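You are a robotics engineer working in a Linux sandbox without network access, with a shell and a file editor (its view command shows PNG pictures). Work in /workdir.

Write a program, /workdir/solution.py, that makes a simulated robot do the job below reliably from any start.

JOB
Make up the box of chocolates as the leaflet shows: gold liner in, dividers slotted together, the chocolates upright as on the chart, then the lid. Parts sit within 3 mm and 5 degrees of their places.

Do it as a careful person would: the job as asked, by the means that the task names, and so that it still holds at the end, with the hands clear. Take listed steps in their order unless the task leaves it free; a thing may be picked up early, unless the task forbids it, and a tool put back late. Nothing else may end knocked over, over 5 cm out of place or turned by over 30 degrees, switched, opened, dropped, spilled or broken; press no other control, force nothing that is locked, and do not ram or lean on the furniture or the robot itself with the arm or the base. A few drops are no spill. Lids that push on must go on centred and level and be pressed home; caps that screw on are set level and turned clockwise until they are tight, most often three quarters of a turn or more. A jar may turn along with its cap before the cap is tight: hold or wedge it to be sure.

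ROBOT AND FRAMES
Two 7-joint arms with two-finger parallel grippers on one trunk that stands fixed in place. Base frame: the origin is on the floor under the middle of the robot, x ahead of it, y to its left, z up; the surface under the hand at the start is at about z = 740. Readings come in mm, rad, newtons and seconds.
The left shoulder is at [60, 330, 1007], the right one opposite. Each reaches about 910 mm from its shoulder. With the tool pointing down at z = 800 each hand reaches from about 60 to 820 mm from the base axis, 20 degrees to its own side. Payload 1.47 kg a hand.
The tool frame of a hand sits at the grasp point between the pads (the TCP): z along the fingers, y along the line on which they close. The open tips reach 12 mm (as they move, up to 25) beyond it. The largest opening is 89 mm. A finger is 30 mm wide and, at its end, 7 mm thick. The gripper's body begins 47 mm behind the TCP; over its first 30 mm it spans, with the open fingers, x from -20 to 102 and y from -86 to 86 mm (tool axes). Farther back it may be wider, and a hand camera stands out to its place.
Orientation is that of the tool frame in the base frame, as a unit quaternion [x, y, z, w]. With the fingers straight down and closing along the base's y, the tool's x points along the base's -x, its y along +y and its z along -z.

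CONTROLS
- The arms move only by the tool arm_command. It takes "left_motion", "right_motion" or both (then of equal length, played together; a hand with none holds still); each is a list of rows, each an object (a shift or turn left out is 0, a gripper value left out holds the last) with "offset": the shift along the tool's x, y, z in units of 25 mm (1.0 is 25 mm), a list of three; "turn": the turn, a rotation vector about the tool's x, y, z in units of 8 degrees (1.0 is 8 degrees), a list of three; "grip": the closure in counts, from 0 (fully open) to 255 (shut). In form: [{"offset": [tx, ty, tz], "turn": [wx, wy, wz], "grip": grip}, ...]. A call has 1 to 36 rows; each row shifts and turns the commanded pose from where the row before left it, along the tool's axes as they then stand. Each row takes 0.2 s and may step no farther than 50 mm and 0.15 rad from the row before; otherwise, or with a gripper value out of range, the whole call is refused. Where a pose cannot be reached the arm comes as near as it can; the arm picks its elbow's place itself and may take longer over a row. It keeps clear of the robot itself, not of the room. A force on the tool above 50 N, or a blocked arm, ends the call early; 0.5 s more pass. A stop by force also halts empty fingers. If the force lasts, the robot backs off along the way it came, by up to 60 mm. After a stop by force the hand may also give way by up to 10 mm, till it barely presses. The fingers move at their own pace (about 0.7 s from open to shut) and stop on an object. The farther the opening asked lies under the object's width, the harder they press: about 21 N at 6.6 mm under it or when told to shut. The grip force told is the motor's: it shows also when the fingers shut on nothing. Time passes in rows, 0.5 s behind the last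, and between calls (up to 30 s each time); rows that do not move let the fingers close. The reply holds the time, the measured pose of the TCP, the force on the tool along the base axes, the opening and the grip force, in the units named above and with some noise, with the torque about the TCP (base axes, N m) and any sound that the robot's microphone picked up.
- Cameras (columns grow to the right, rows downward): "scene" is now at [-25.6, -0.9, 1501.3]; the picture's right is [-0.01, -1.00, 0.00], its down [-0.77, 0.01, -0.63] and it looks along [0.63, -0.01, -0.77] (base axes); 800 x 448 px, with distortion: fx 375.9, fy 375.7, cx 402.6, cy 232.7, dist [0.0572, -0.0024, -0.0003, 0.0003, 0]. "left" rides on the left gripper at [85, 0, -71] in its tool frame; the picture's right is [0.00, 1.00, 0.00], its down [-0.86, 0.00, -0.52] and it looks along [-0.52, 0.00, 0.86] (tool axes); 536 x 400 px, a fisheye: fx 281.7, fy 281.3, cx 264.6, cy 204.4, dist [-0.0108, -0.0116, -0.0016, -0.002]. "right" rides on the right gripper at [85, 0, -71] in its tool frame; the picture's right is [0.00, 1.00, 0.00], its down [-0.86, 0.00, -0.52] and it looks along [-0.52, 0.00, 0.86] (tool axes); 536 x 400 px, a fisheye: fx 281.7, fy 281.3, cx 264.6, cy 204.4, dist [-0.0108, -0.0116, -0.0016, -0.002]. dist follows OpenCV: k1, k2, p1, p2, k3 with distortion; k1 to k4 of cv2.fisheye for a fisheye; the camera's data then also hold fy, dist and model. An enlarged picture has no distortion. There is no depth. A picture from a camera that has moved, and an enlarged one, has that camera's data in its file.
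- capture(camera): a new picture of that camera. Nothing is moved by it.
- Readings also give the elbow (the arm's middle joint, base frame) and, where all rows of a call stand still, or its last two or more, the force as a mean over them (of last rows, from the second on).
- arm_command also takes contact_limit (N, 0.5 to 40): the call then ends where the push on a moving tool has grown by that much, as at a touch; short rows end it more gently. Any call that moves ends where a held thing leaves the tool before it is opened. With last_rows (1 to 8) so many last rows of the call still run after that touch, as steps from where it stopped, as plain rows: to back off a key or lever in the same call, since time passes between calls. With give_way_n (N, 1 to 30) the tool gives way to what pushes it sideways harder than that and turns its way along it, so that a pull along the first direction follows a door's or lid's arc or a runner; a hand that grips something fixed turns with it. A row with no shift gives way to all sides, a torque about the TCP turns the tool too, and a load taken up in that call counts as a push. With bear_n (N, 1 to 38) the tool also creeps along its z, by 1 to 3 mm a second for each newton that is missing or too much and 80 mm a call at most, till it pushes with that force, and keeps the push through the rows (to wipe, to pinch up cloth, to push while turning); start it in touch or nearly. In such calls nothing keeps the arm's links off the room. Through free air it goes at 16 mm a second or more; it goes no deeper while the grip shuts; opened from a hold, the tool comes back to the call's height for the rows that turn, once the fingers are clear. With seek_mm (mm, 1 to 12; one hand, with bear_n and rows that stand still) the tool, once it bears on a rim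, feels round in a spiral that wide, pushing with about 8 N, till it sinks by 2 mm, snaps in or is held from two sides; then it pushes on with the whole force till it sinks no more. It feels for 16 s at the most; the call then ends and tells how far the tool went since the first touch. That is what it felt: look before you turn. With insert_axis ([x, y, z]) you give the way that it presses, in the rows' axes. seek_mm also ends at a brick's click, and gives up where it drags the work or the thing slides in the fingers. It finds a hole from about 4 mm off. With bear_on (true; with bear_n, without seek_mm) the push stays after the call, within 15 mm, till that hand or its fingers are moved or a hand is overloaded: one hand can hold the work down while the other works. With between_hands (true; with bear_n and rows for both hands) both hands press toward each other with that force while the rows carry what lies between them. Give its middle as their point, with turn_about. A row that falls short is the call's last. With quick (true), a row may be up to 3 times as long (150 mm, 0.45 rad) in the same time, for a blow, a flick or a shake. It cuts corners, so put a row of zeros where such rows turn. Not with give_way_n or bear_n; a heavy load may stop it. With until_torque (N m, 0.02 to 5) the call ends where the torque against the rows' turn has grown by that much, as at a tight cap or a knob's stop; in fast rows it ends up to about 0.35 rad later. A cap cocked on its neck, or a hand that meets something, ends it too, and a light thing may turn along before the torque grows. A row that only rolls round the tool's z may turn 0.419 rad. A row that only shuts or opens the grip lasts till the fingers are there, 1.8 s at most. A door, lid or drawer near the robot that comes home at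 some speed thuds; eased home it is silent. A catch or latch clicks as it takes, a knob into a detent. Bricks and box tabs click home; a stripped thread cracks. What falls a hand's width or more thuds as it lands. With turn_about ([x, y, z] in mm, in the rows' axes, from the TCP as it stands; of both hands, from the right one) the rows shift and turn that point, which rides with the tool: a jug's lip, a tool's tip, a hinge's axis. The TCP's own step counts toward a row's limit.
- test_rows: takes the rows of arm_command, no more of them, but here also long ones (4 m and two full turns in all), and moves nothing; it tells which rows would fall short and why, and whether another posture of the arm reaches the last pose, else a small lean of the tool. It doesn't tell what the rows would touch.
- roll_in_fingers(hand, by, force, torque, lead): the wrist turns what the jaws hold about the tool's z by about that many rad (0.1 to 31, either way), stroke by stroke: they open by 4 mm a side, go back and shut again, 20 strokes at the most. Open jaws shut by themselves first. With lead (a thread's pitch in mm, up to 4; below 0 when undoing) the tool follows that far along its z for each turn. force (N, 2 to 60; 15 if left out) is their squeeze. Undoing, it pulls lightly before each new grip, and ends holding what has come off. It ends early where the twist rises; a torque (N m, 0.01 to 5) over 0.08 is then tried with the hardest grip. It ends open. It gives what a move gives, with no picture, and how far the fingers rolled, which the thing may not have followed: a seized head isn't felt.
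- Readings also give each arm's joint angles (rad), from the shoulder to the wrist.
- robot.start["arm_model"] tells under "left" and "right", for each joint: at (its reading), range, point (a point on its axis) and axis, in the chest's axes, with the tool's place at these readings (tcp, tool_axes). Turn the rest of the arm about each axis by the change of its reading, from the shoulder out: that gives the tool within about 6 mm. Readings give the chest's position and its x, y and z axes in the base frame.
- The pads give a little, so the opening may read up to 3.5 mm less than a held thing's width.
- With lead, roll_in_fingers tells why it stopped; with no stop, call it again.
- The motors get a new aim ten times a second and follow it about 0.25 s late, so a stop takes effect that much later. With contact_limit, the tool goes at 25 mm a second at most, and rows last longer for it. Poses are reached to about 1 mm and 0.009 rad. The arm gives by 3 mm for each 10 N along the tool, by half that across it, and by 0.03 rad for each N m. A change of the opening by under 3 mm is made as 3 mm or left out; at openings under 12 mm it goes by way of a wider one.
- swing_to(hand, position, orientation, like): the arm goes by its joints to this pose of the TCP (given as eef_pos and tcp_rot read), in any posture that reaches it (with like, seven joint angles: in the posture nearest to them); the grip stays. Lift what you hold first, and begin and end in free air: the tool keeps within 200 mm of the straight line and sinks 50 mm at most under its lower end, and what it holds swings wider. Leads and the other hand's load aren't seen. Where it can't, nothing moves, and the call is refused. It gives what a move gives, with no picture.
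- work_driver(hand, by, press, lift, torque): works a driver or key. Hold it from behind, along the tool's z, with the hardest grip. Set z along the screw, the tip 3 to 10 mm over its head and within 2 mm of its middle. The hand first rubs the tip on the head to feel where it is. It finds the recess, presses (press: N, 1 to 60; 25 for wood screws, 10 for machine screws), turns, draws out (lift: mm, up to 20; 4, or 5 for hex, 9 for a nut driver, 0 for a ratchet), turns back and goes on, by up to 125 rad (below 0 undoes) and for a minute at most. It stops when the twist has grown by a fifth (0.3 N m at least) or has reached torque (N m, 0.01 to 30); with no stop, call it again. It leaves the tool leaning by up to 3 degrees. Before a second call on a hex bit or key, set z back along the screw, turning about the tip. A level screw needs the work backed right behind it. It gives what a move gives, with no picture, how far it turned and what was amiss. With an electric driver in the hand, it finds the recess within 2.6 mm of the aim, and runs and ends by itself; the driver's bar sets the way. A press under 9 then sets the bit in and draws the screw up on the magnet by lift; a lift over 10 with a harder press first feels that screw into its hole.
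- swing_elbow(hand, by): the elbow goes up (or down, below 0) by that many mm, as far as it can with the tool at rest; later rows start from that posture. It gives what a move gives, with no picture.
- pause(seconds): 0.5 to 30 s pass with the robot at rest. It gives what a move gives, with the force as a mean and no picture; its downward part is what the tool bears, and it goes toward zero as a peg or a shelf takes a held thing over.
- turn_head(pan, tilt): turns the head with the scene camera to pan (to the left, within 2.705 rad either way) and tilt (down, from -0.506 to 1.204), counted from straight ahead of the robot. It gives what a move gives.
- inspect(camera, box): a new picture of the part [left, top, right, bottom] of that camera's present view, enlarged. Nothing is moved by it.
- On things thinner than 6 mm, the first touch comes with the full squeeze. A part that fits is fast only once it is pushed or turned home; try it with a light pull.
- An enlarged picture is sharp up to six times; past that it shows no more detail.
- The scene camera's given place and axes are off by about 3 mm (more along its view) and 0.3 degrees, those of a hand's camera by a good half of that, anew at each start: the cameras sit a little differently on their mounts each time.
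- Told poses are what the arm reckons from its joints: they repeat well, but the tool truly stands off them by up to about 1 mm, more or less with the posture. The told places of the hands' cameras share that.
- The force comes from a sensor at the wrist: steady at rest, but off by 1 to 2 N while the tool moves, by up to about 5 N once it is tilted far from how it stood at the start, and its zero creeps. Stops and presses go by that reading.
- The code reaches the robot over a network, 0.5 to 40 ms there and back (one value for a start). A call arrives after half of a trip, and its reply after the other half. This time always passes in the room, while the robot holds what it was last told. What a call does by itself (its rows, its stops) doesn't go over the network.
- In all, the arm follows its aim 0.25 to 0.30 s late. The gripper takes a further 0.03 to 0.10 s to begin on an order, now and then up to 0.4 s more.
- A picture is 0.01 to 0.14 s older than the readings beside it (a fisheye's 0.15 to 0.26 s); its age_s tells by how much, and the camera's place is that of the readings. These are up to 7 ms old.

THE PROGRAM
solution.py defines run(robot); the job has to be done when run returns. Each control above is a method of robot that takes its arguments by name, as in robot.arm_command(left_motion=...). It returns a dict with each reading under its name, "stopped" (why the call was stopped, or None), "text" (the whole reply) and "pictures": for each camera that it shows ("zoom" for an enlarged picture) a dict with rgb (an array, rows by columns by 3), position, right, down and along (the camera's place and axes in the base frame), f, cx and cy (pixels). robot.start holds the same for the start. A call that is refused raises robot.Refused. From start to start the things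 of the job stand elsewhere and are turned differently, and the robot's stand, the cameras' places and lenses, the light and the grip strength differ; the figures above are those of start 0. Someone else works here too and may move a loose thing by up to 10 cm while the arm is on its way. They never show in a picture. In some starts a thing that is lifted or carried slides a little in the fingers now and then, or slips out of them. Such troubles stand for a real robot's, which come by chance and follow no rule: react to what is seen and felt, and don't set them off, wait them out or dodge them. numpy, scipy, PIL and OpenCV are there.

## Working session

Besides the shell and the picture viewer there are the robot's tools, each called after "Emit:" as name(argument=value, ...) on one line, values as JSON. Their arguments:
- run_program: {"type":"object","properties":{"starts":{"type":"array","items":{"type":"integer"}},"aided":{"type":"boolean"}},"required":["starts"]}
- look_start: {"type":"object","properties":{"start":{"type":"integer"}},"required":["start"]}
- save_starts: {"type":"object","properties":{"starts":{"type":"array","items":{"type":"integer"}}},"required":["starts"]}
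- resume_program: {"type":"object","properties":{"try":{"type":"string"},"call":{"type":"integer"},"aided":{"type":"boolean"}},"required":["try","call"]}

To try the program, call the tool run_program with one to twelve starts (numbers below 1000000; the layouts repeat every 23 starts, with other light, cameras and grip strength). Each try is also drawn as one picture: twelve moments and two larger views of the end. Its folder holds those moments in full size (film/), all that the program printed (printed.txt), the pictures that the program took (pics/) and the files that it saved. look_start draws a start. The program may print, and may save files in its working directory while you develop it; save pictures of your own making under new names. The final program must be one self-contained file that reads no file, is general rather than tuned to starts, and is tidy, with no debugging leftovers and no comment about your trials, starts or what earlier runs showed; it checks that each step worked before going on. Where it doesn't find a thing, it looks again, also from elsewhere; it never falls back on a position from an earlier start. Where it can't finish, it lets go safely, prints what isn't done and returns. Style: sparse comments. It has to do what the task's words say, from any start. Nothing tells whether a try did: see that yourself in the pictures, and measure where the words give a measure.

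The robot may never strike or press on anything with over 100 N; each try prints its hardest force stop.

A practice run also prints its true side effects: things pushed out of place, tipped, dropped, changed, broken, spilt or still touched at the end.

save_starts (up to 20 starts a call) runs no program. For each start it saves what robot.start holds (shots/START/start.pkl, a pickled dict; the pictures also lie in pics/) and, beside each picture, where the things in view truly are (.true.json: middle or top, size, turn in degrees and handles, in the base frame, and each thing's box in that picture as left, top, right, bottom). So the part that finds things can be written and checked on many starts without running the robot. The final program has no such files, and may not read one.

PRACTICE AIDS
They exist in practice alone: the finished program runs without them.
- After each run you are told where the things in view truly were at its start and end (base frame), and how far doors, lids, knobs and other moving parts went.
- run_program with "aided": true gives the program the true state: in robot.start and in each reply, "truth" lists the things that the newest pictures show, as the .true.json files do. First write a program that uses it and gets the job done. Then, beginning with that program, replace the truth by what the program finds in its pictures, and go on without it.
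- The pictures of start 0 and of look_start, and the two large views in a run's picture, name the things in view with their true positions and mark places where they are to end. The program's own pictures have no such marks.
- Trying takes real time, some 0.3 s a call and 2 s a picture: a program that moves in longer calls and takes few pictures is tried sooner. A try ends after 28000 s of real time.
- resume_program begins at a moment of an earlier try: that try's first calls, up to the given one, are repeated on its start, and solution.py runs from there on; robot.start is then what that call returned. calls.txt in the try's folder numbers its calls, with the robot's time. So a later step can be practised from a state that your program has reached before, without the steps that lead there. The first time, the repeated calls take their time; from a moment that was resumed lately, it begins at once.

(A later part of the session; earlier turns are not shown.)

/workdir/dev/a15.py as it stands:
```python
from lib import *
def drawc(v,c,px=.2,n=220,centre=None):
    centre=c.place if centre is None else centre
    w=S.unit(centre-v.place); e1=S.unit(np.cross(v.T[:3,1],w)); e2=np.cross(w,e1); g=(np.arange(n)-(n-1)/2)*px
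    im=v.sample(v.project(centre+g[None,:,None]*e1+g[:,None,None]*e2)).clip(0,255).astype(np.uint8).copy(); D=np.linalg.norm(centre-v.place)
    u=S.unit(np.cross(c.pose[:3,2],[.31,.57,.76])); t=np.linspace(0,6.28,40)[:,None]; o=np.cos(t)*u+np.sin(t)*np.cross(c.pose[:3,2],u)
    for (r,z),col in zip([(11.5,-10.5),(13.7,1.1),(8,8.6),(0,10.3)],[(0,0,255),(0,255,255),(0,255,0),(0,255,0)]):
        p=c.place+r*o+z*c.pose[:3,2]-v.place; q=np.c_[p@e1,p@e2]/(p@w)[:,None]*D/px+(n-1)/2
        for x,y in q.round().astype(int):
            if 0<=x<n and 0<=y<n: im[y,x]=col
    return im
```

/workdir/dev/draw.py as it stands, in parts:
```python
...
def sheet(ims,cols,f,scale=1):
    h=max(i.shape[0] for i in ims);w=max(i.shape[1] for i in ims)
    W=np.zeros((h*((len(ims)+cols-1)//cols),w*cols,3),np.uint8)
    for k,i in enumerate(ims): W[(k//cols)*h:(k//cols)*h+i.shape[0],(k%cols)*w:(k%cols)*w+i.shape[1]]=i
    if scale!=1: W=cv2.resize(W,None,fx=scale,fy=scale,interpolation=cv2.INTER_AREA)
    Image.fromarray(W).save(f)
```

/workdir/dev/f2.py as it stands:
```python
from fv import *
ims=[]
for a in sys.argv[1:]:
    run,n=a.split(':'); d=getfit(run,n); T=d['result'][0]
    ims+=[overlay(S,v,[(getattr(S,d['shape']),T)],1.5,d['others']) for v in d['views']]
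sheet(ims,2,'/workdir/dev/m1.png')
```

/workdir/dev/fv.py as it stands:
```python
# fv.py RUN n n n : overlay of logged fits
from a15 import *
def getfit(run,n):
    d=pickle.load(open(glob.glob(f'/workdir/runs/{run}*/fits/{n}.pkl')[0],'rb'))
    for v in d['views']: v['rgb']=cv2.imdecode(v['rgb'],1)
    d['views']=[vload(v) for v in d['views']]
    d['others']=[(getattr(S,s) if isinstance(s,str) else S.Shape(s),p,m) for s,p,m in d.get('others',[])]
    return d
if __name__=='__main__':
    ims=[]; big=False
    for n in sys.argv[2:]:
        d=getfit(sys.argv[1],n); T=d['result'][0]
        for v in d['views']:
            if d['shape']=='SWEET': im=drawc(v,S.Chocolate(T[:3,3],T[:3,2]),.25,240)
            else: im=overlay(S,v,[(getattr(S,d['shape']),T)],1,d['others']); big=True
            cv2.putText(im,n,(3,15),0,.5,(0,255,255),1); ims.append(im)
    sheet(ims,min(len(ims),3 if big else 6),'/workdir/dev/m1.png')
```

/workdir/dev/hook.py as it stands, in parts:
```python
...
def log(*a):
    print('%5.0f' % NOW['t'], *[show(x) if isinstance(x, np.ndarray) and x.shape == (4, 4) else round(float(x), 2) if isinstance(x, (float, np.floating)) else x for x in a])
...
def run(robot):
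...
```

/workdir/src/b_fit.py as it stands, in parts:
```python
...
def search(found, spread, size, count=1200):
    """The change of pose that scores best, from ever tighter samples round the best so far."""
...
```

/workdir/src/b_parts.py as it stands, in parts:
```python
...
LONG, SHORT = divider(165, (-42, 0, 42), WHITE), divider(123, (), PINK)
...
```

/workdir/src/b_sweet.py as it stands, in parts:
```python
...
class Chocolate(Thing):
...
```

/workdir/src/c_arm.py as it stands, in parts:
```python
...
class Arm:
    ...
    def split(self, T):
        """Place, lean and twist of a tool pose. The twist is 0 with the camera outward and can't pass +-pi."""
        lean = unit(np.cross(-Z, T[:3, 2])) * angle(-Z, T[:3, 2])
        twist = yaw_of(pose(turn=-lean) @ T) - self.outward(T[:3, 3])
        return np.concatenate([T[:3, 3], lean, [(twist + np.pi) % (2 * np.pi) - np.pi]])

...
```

```bash
cd /workdir/dev && sed -n "/TROUBLE the liner/,/fit_divider/p" ../runs/025_start113/log.txt | cut -c1-120 | head -20; python3 f2.py 025_start113:13
```

```text
  151   TROUBLE the liner doesn't go home
  160 look_round 12 box [452.     1.08 739.45] [-0.07  0.09 89.74] board [745.04 -69.03 739.98] [-0.   -0.   -0.05]
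  160 fit_liner
  168    fit #31 see_base BOX [-1.77 -0.01 -0.36] [ 0.07 -0.01  0.11] q 1.0
  172    fit #32 sight_base BOX [ 1.71  0.06 -0.01] [-0.04 -0.01 -0.13] q 0.91
  172   picked left w 2.1 N 24.4 split [ 0.   -0.45  0.    0.09] stretch 603 turn None
  177    fit #33 see_load LINER [ 0.07 -0.02 -0.02] [0.17 0.05 0.  ] q 0.96
  177    fit #34 sight_base BOX [ 1.6  -0.63  0.  ] [-0.    0.   -0.21] q 0.54
  177   base now [-0.11 -0.69  0.01] [ 0.04  0.01 -0.08] 0.54
  178    fit #35 see_load LINER [ 0.01  0.01 -0.08] [-0.05 -0.01 -0.01] q 0.93
  178    fit #36 sight_base BOX [ 1.6  -0.66  0.  ] [ 0.    0.   -0.17] q 0.62
  178   base now [-0.11 -0.72  0.01] [ 0.04  0.01 -0.04] 0.62
  183    stop left stopped in row 13 (left hand): the force on the tool changed by as much as was asked; the commanded p
  183   lowered [-1.17 -0.13  1.74] [-0.12 -0.26 -0.03]
  185 fit_divider long divider [ 720.63 -330.93  752.95]
```

View /workdir/dev/m1.png

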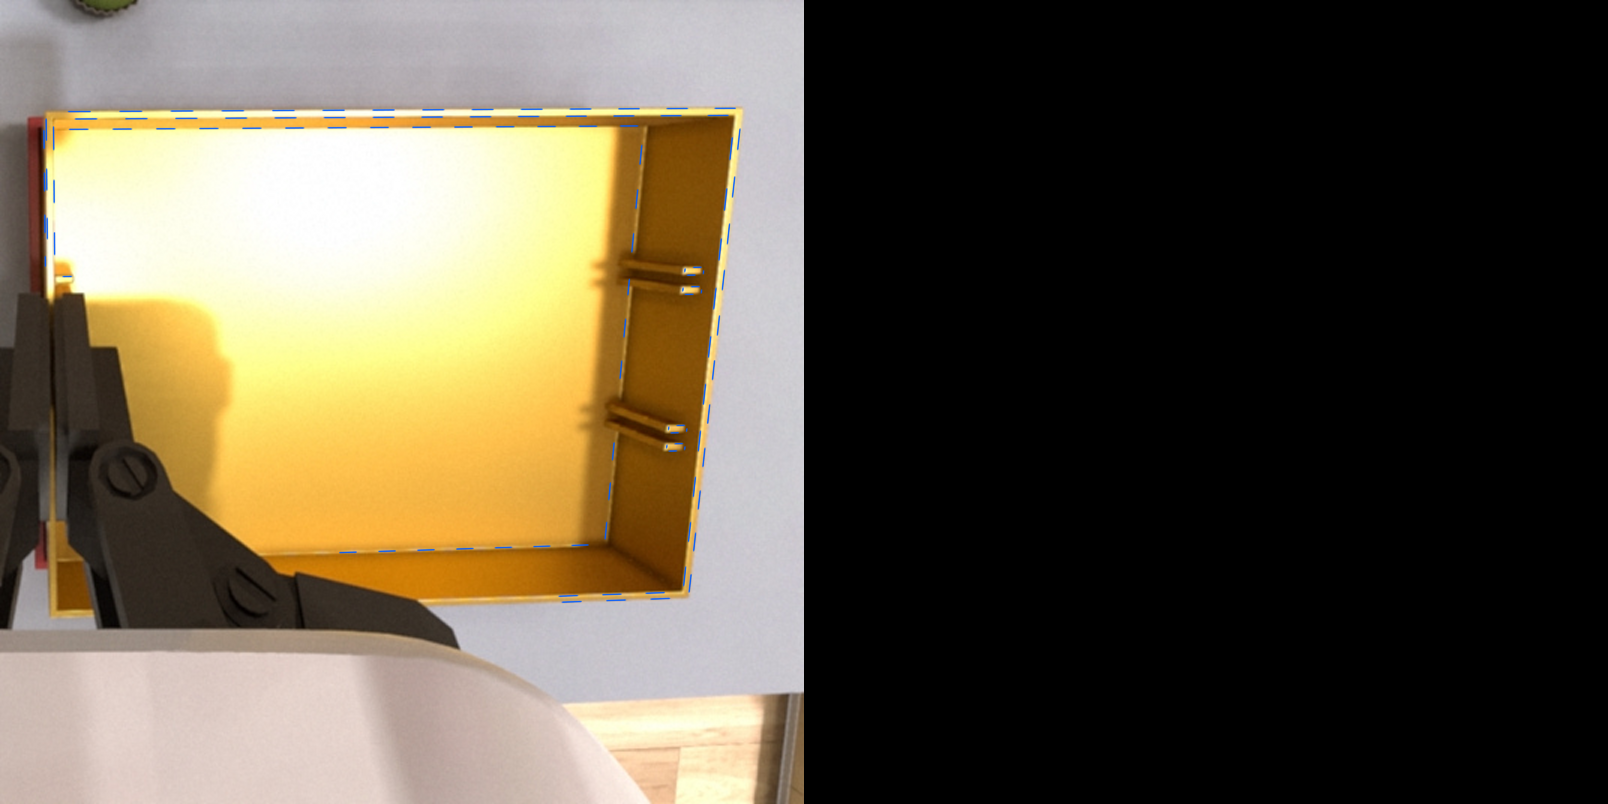

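```bash
cd /workdir && f() { awk -v a=$2 -v b=$3 '$1>=a && $1<=b' runs/025_start$1/log.txt | sed 's/stopped in row \([0-9]*\) ([a-z]* hand): the force on the tool changed by as much as was asked; the commanded[^[]*/touch \1 /' | cut -c1-135; echo; }; f 105 172 198; f 106 540 582; f 111 335 372; f 110 450 496; f 105 630 660; f 112 745 763; f 114 515 528
```

```text
  172    stop right stopped in row 3 (right hand): the held thing left the tool; the commanded pose is now the measured one [ 700.1 -37
  172   TROUBLE the long divider slipped in the fingers
  182 look_round 12 box [421.93 -17.57 736.86] [-0.06 -0.29 90.28] board [ 694.75 -119.14  739.91] [-0.01 -0.    0.03]
  182 fit_divider long divider [ 699.8  -379.07  773.99]
  189    fit #25 locate LONG [ 2.37 -0.42  0.32] [0.28 0.02 0.07] q 0.67
  191    fit #26 locate LONG [-2.58  0.2  -0.16] [ 0.42 -0.01  0.08] q 0.66
  191    fit #27 locate LONG [-0.02 -0.04 -0.07] [-0.05  0.02 -0.02] q 0.61
  198   TROUBLE the long divider is not in the fingers

  542    fit #104 locate strawberry [401.87 257.21 750.17] [0.69 0.58 0.14] tilt 3 q 5.01
  542    fit #105 locate strawberry [402.03 257.12 750.51] [ 0.16 -0.09  0.01] tilt 0 q 4.93
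  550   picked left w 26.8 N 7.7 split [ 0.   -0.    0.   -0.05] stretch 274 turn None
  554    fit #106 see_base LINER [-1.05 -1.04  3.85] [-0.11 -0.01 -0.19] q 0.95
  554    fit #107 see_load strawberry [434.52 -75.15 786.95] [-1.19  1.11 -1.35] tilt 4 q 3.34
  557   release [-0.47  0.42  9.59] [ 4.19  1.31 89.8 ]
  560    fit #108 pack_chocolate strawberry [436.26 -75.71 757.03] [ 0.8  -0.39 -0.02] tilt 0 q 2.87
  560   landed [ 0.39  0.8  -0.02] [ 0.22  0.24 89.81] strawberry 2.87
  560 pack_chocolate chocolate [667.73 428.68 758.52]
  565    fit #109 locate white [667.92 428.15 758.87] [ 0.19 -0.52  0.35] tilt 4 q 2.66
  565   TROUBLE a chocolate is not where it was
  574 look_round 3 box [436.58 -55.34 736.99] [-0.21 -0.29 90.4 ] board [695.09  80.73 739.95] [ 0.   -0.    0.07]
  574 pack_chocolate chocolate [667.79 428.76 758.45]
  582    fit #110 locate white [667.37 429.1  758.6 ] [-0.42  0.33  0.15] tilt 4 q 2.52
  582   TROUBLE a chocolate is not where it was

  337   picked left w 26.9 N 6.7 split [ 0.   -0.    0.    0.07] stretch 604 turn None
  341    fit #67 see_base LINER [-0.37  0.61 -0.37] [ 0.04  0.03 -0.25] q 0.96
  341    fit #68 see_load green tea [410.42  18.1  789.13] [-1.28  0.58 -1.05] tilt 3 q 4.35
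  347   release [-0.08 -0.37 10.28] [  2.2   -2.68 -89.64]
  350    fit #69 pack_chocolate green tea [412.44  15.81 756.44] [ 0.98 -0.57 -0.01] tilt 0 q 5.05
  350   landed [-0.57 -0.99 -0.01] [  0.18  -0.28 -89.66] green tea 5.05
  350 pack_chocolate chocolate [613.72 227.76 758.56]
  353    fit #70 locate white [614.16 227.23 758.71] [ 0.44 -0.53  0.15] tilt 3 q 2.62
  353   TROUBLE a chocolate is not where it was
  363 look_round 8 box [454.72  -5.64 737.1 ] [  0.68  -0.22 -89.88] board [745.53 -20.36 739.99] [ 0.   -0.    0.02]
  363 pack_chocolate chocolate [613.87 227.85 758.48]
  372    fit #71 locate white [614.07 228.37 758.39] [ 0.2   0.52 -0.1 ] tilt 2 q 2.62
  372   TROUBLE a chocolate is not where it was

  452    fit #100 locate raspberry [408.39 218.71 750.55] [-1.46 -0.36  0.05] tilt 6 q 4.68
  452    fit #101 locate raspberry [408.24 218.75 750.5 ] [-0.15  0.04 -0.  ] tilt 0 q 4.62
  460   picked left w 26.4 N 8.2 split [ 0.   -0.    0.    0.05] stretch 290 turn None
  464    fit #102 see_base LINER [0.08 0.22 0.1 ] [0.09 0.04 0.2 ] q 0.95
  464    fit #103 see_load None [479.84 -11.63 797.93] [-1.18  0.51 -0.96] tilt 3 q 3.03
  468   release [-0.14 -0.51  9.84] [  2.25  -1.4  -89.3 ]
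  470    fit #104 pack_chocolate raspberry [483.44 -11.99 767.17] [ 1.86 -0.61 -0.01] tilt 0 q 3.6
  470   landed [-0.58 -1.87 -0.02] [  0.25   0.42 -89.31] raspberry 3.6
  470 pack_chocolate chocolate [730.57  92.28 760.51]
  474    fit #105 locate gold foil [731.72  92.78 755.09] [ 1.15  0.5  -5.43] tilt 11 q 4.31
  474   TROUBLE no hand can take the chocolate
  485 look_round 9 box [449.07 -79.35 736.72] [ 0.01 -1.17 90.03] board [695.95  30.16 739.91] [ 0.   -0.01  0.01]
  485 pack_chocolate chocolate [729.85  92.23 761.05]
  495    fit #106 locate gold foil [731.44  93.3  754.44] [ 1.59  1.07 -6.61] tilt 7 q 4.32
  495   TROUBLE no hand can take the chocolate

  634   release [ 0.03 -0.18 11.82] [  0.61   0.76 -89.59]
  636    fit #100 pack_chocolate dark [378.65  45.41 756.21] [-0.4   0.01 -0.01] tilt 0 q 4.15
  636   landed [ 0.02  0.4  -0.01] [ -0.12   0.33 -90.18] dark 4.15
  636 pack_chocolate chocolate [766.82 -24.72 758.68]
  646    fit #101 locate raspberry [764.07 -26.17 757.49] [-2.74 -1.45 -1.2 ] tilt 4 q 3.7
  646   TROUBLE no hand can take the chocolate
  656 look_round 3 box [422.48 -17.56 736.65] [ 0.57  0.29 90.09] board [ 694.75 -119.14  739.91] [-0.01 -0.    0.03]
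  656 pack_chocolate chocolate [766.82 -24.93 758.77]

  745    fit #120 see_base LINER [0.05 0.31 0.71] [ 0.04  0.02 -0.02] q 0.95
  745    fit #121 see_load strawberry [378.73 -89.99 788.87] [-1.06  1.4  -1.72] tilt 3 q 2.99
  748   release [ 0.42 -0.14  9.51] [  0.81  -2.53 -89.88]
  751    fit #122 pack_chocolate strawberry [380.87 -92.66 756.67] [ 1.03 -1.04 -0.01] tilt 0 q 3.54
  751   landed [-1.04 -1.03 -0.01] [  0.05  -0.44 -89.99] strawberry 3.54
  751 pack_chocolate chocolate [560.75 325.7  758.65]
  755    fit #123 locate dark [561.51 324.7  758.83] [ 0.76 -1.    0.17] tilt 43 q 4.02
  762   TROUBLE the chocolate is not in the fingers

  516    fit #81 locate gold foil [742.32  91.51 756.6 ] [-0.53  0.6  -1.1 ] tilt 2 q 4.32
  516    fit #82 locate gold foil [742.59  91.53 757.12] [0.26 0.02 0.52] tilt 1 q 4.35
  519    fit #83 locate gold foil [742.13  91.75 755.43] [-0.45  0.22 -1.69] tilt 2 q 4.37
  519    fit #84 locate gold foil [741.92  91.63 755.64] [-0.22 -0.13  0.21] tilt 1 q 4.41
  519    fit #85 locate gold foil [743.02  90.97 758.35] [ 1.1  -0.66 -0.01] tilt 0 q 4.14
  527   TROUBLE the chocolate is not in the fingers
```

```bash
cd /workdir && f() { awk -v a=$2 -v b=$3 '$1>=a && $1<=b' runs/025_start$1/log.txt | sed 's/stopped in row \([0-9]*\) ([a-z]* hand): the force on the tool changed by as much as was asked; the commanded[^[]*/touch \1 /' | cut -c1-115; echo; }; f 109 135 205; cd dev; python3 - <<'EOF'
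import subprocess,re
n=[l for l in open('../runs/025_start109/log.txt') if 'see_load LONG' in l][1]
subprocess.run(['python3','fv.py','025_start109',re.search(r'#(\d+)',n).group(1)])
EOF
```

```text
  139    trim True 6s [0.07 0.11 0.02] [ 1.67  3.65 -1.79]
  141    stop left touch 6 [374.3 -82.1 792.8] F [-0.7  0.1 -0.2] w 1.9
  141   lowered [0.3  0.32 8.91] [-0.13  0.02  0.1 ]
  144    fit #20 see_load LINER [0.02 0.01 0.  ] [ 0.35 -0.01 -0.03] q 0.99
  144    fit #21 sight_base BOX [-5.89 -1.38  0.  ] [-0.   -0.   -0.14] q 0.9
  144   base now [-3.14 -1.98 -0.01] [-0.08 -0.03  0.35] 0.9
  146    fit #22 see_load LINER [ 0.01  0.08 -0.22] [0.71 0.04 0.01] q 0.99
  146    fit #23 sight_base BOX [-5.27 -0.99  0.  ] [-0.    0.    0.14] q 0.96
  146   base now [-3.77 -2.35 -0.02] [-0.12 -0.03  0.55] 0.96
  154    trim True 8s [ 0.19 -0.01  0.68] [ 2.37 -4.37  0.16]
  158    stop left touch 14 [375.9 -84.4 782.9] F [-0.9 -0.1  0.4] w 1.9
  158   lowered [-0.35  0.1  -0.89] [ 0.09  0.13 -0.18]
  160 fit_divider long divider [ 665.55 -232.23  752.99]
  169    fit #24 locate LONG [-7.76  4.6   0.55] [ 1.16 -0.05 -0.11] q 0.76
  172    fit #25 locate LONG [0.67 0.14 0.31] [-0.1   0.04  0.03] q 0.75
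  172    fit #26 locate LONG [ 0.03 -0.05 -0.11] [ 0.17  0.02 -0.02] q 0.7
  180   picked right w 1.9 N 24.7 split [ 0.   -0.02  0.    1.4 ] stretch 538 turn None
  183    fit #27 see_base LINER [-1.24 -0.39  0.86] [-0.09 -0.01 -0.31] q 0.93
  183    fit #28 see_load LONG [ 0.83 -0.02 -0.03] [-0.    0.02 -0.01] q 0.73
  185    fit #29 see_base LINER [ 0.05 -0.16  0.17] [-0.03  0.03  0.04] q 0.93
  185    fit #30 see_load LONG [ 2.96  0.02 -0.  ] [ 0.   -0.14  0.01] q 0.66
  191    trim True 6s [-0.02 -0.05  0.36] [ 3.96 -1.14  0.82]
  192    stop right touch 3 [460.8 -88.6 800.1] F [ 0.3 -0.1  0.6] w 1.9
  192   lowered [-0.11  0.12 20.33] [-0.07 -0.22 -0.05]
  195    fit #31 see_base LINER [-0.09  0.1  -0.13] [-0.11  0.    0.02] q 0.97
  195    fit #32 see_load LONG [ 1.66 -0.05  0.01] [-0.    0.03 -0.02] q 0.68
  196    fit #33 see_base LINER [ 0.14 -0.23  0.15] [-0.03  0.01 -0.08] q 0.96
  196    fit #34 see_load LONG [-4.29 -0.02 -0.24] [-0.    0.03 -0.  ] q 0.86
  202    stop right touch 3 [461.2 -86.2 800.2] F [0.2 0.1 0.9] w 1.9
  202   lowered [-0.01  0.54 20.63] [ 0.04  0.08 -0.05]
  204    fit #35 see_base LINER [ 0.23  0.2  -0.33] [-0.09 -0.13 -0.01] q 0.95
  204    fit #36 see_load LONG [2.58 0.01 0.05] [ 0.   -0.06 -0.  ] q 0.73
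```

View /workdir/dev/m1.png

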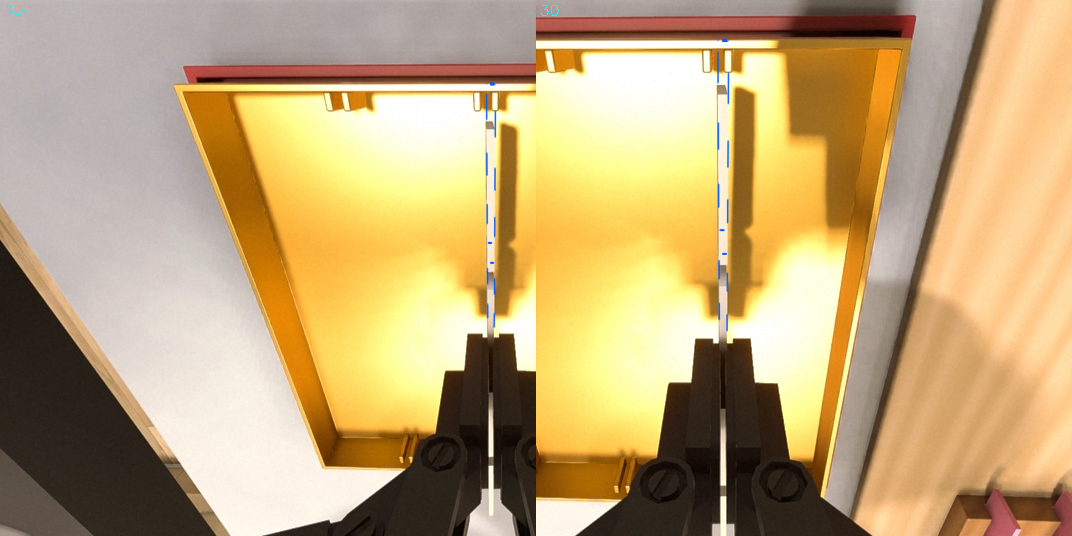

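```bash
cd /workdir/dev && cat > q1.py <<'EOF'
import re,glob,numpy as np,collections
np.set_printoptions(precision=2,suppress=True,linewidth=200)
Q=collections.defaultdict(list)
for d in sorted(glob.glob('../runs/025_*')):
    out=[]; land=[]
    for l in open(d+'/log.txt'):
        m=re.search(r'#(\d+) (\w+) (\w+(?: tea| foil)?) \[(.*?)\] \[(.*?)\].* q (\S+)',l)
        if m:
            n,who,sh,a,b,q=m.groups(); a=np.array(a.split(),float); b=np.array(b.split(),float); q=float(q)
            Q[who,sh].append(q)
            if who=='see_load' and (sh.isupper() and (abs(a).max()>2 or abs(b[1:]).max()>1.5 or q<0.8) or not sh.isupper() and abs(b).max()>2.6) and '109' not in d and sh!='LID': out.append(f'#{n} {sh} {a if sh.isupper() else ""}{b} {q}')
        m=re.search(r'landed \[(.*?)\]',l)
        if m: land.append(np.hypot(*np.array(m.group(1).split(),float)[:2]))
    print(d[-3:],'landed',np.sort(land)[-3:],*out[:4],sep=' | ')
for k in sorted(Q): print(k,len(Q[k]),np.percentile(Q[k],[0,10,50]))
EOF
python3 q1.py
```

```text
104 | landed | [1.6  2.18 2.2 ]
105 | landed | [1.4  1.47 1.56] | #89 strawberry [-0.15  0.02 -3.59] 4.18
106 | landed | [1.04 1.45 2.31]
107 | landed | [1.23 1.6  2.37]
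108 | landed | [1.81 1.87 1.88]
109 | landed | [0.3  0.33 2.49]
110 | landed | [0.84 1.19 1.96]
111 | landed | [1.14 1.15 1.98]
112 | landed | [1.69 1.73 1.81] | #54 SHORT [-5.31  0.02 -0.18][-0.01  0.01  0.02] 1.0
113 | landed | [1.46 1.56 1.57] | #47 LONG [ 0.11 -0.06 -0.14][ 0.01  0.03 -0.  ] 0.79
114 | landed | [1.58 1.62 1.71] | #119 gold foil [-1.39  1.77 -3.62] 2.62
115 | landed | [1.57 1.89 2.01]
('begin', 'BOARD') 12 [0.81 0.86 0.96]
('locate', 'BOX') 36 [0.84 0.91 0.97]
('locate', 'LID') 24 [0.79 0.87 0.94]
('locate', 'LINER') 39 [0.81 0.88 0.97]
('locate', 'LONG') 84 [0.   0.67 0.97]
('locate', 'None') 1 [-1.19 -1.19 -1.19]
('locate', 'SHORT') 131 [0.08 0.74 1.  ]
('locate', 'dark') 45 [3.27 3.6  3.89]
('locate', 'gold foil') 87 [3.52 4.15 4.4 ]
('locate', 'green tea') 57 [3.06 4.67 5.04]
('locate', 'raspberry') 57 [1.84 3.26 4.07]
('locate', 'strawberry') 48 [1.13 4.02 4.41]
('locate', 'white') 51 [-1.48  2.62  5.31]
('pack_chocolate', 'dark') 16 [3.2  3.64 3.96]
('pack_chocolate', 'gold foil') 20 [3.1  3.22 3.31]
('pack_chocolate', 'green tea') 22 [4.27 4.46 4.85]
('pack_chocolate', 'raspberry') 22 [2.77 3.01 3.32]
('pack_chocolate', 'strawberry') 18 [2.74 2.87 3.2 ]
('pack_chocolate', 'white') 17 [4.87 4.92 5.23]
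('see_base', 'BOX') 14 [0.88 0.97 0.99]
('see_base', 'LINER') 325 [0.41 0.92 0.96]
('see_load', 'BOX') 12 [0.86 0.9  0.93]
('see_load', 'LID') 42 [0.77 0.78 0.83]
('see_load', 'LINER') 40 [0.9  0.93 0.96]
('see_load', 'LONG') 100 [0.6  0.65 0.92]
('see_load', 'None') 17 [2.72 2.91 3.82]
('see_load', 'SHORT') 74 [0.95 1.   1.  ]
('see_load', 'dark') 23 [3.09 3.19 3.78]
('see_load', 'gold foil') 20 [2.62 2.72 2.91]
('see_load', 'green tea') 22 [3.24 3.31 4.19]
('see_load', 'raspberry') 12 [3.25 3.28 3.5 ]
('see_load', 'strawberry') 18 [2.56 2.95 3.44]
('see_load', 'white') 3 [4.47 4.54 4.8 ]
('sight_base', 'BOX') 54 [0.54 0.74 0.88]
('sight_base', 'LINER') 74 [0.   0.   0.97]
```

```bash
cd /workdir/dev && cat > q2.py <<'EOF'
from fv import *
ims=[]
for a in sys.argv[1:]:
    run,n=a.split(':'); d=getfit('025_start'+run if len(run)==3 else run,n); T=d['result'][0]
    for v in d['views']:
        im=drawc(v,S.Chocolate(T[:3,3],T[:3,2]),.25,240); cv2.putText(im,a[-7:]+' %.1f'%d['result'][1],(3,15),0,.5,(0,255,255),1); ims.append(im)
sheet(ims,min(len(ims),6),'/workdir/dev/m1.png')
EOF
python3 q2.py 106:109 111:70 110:105 112:123 114:85 105:101; grep -h "locate.* q \(-\|[012]\.\)" ../runs/025_*/log.txt | grep -v "LONG\|SHORT\|LID\|BOX\|LINER" | cut -c1-110
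```

```text
  478    fit #90 locate raspberry [685.04 -70.98 759.38] [-2.83 -0.03 -1.23] tilt 2 q 2.88
  565    fit #109 locate white [667.92 428.15 758.87] [ 0.19 -0.52  0.35] tilt 4 q 2.66
  582    fit #110 locate white [667.37 429.1  758.6 ] [-0.42  0.33  0.15] tilt 4 q 2.52
  600    fit #111 locate white [667.43 428.54 758.56] [-0.21 -0.12 -0.07] tilt 3 q 2.58
  618    fit #112 locate white [667.01 428.91 758.32] [-0.94 -0.02 -0.02] tilt 4 q 2.57
  353    fit #71 locate raspberry [766.09  86.32 760.18] [-1.66 -1.43 -0.28] tilt 3 q 2.91
  353    fit #72 locate raspberry [766.2   86.27 760.49] [ 0.11 -0.05 -0.  ] tilt 1 q 2.81
  541    fit #104 locate white [619.59 371.52 758.3 ] [-0.19 -1.5  -0.23] tilt 3 q 2.86
  541    fit #105 locate white [619.62 371.41 758.4 ] [ 0.03 -0.11  0.  ] tilt 1 q 2.72
  575    fit #100 locate white [610.58 357.44 758.33] [ 0.34 -1.29 -0.29] tilt 5 q 2.92
  575    fit #101 locate white [610.5  357.34 758.33] [-0.08 -0.1   0.  ] tilt 1 q 2.86
  836    fit #151 locate raspberry [781.09 -38.23 760.25] [10.2   5.23 -0.54] tilt 22 q 1.84
  857    fit #152 locate None [770.64 -43.76 761.07] [ 0.06 -0.34  0.1 ] tilt 75 q -1.19
  353    fit #70 locate white [614.16 227.23 758.71] [ 0.44 -0.53  0.15] tilt 3 q 2.62
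  372    fit #71 locate white [614.07 228.37 758.39] [ 0.2   0.52 -0.1 ] tilt 2 q 2.62
  390    fit #72 locate white [613.54 228.49 758.15] [-0.19  0.49 -0.53] tilt 3 q 2.65
  408    fit #73 locate white [614.02 228.62 758.26] [ 0.46  0.83 -0.35] tilt 5 q 2.63
  652    fit #131 locate strawberry [842.21 -92.11 760.03] [ -4.51 -10.21  -0.7 ] tilt 25 q 1.13
  277    fit #55 locate white [544.22 162.54 753.48] [ 5.91  0.18 -4.77] tilt 51 q -1.48
  582    fit #115 locate white [678.62 331.91 758.31] [-0.01 -0.08  0.  ] tilt 0 q 2.98
```

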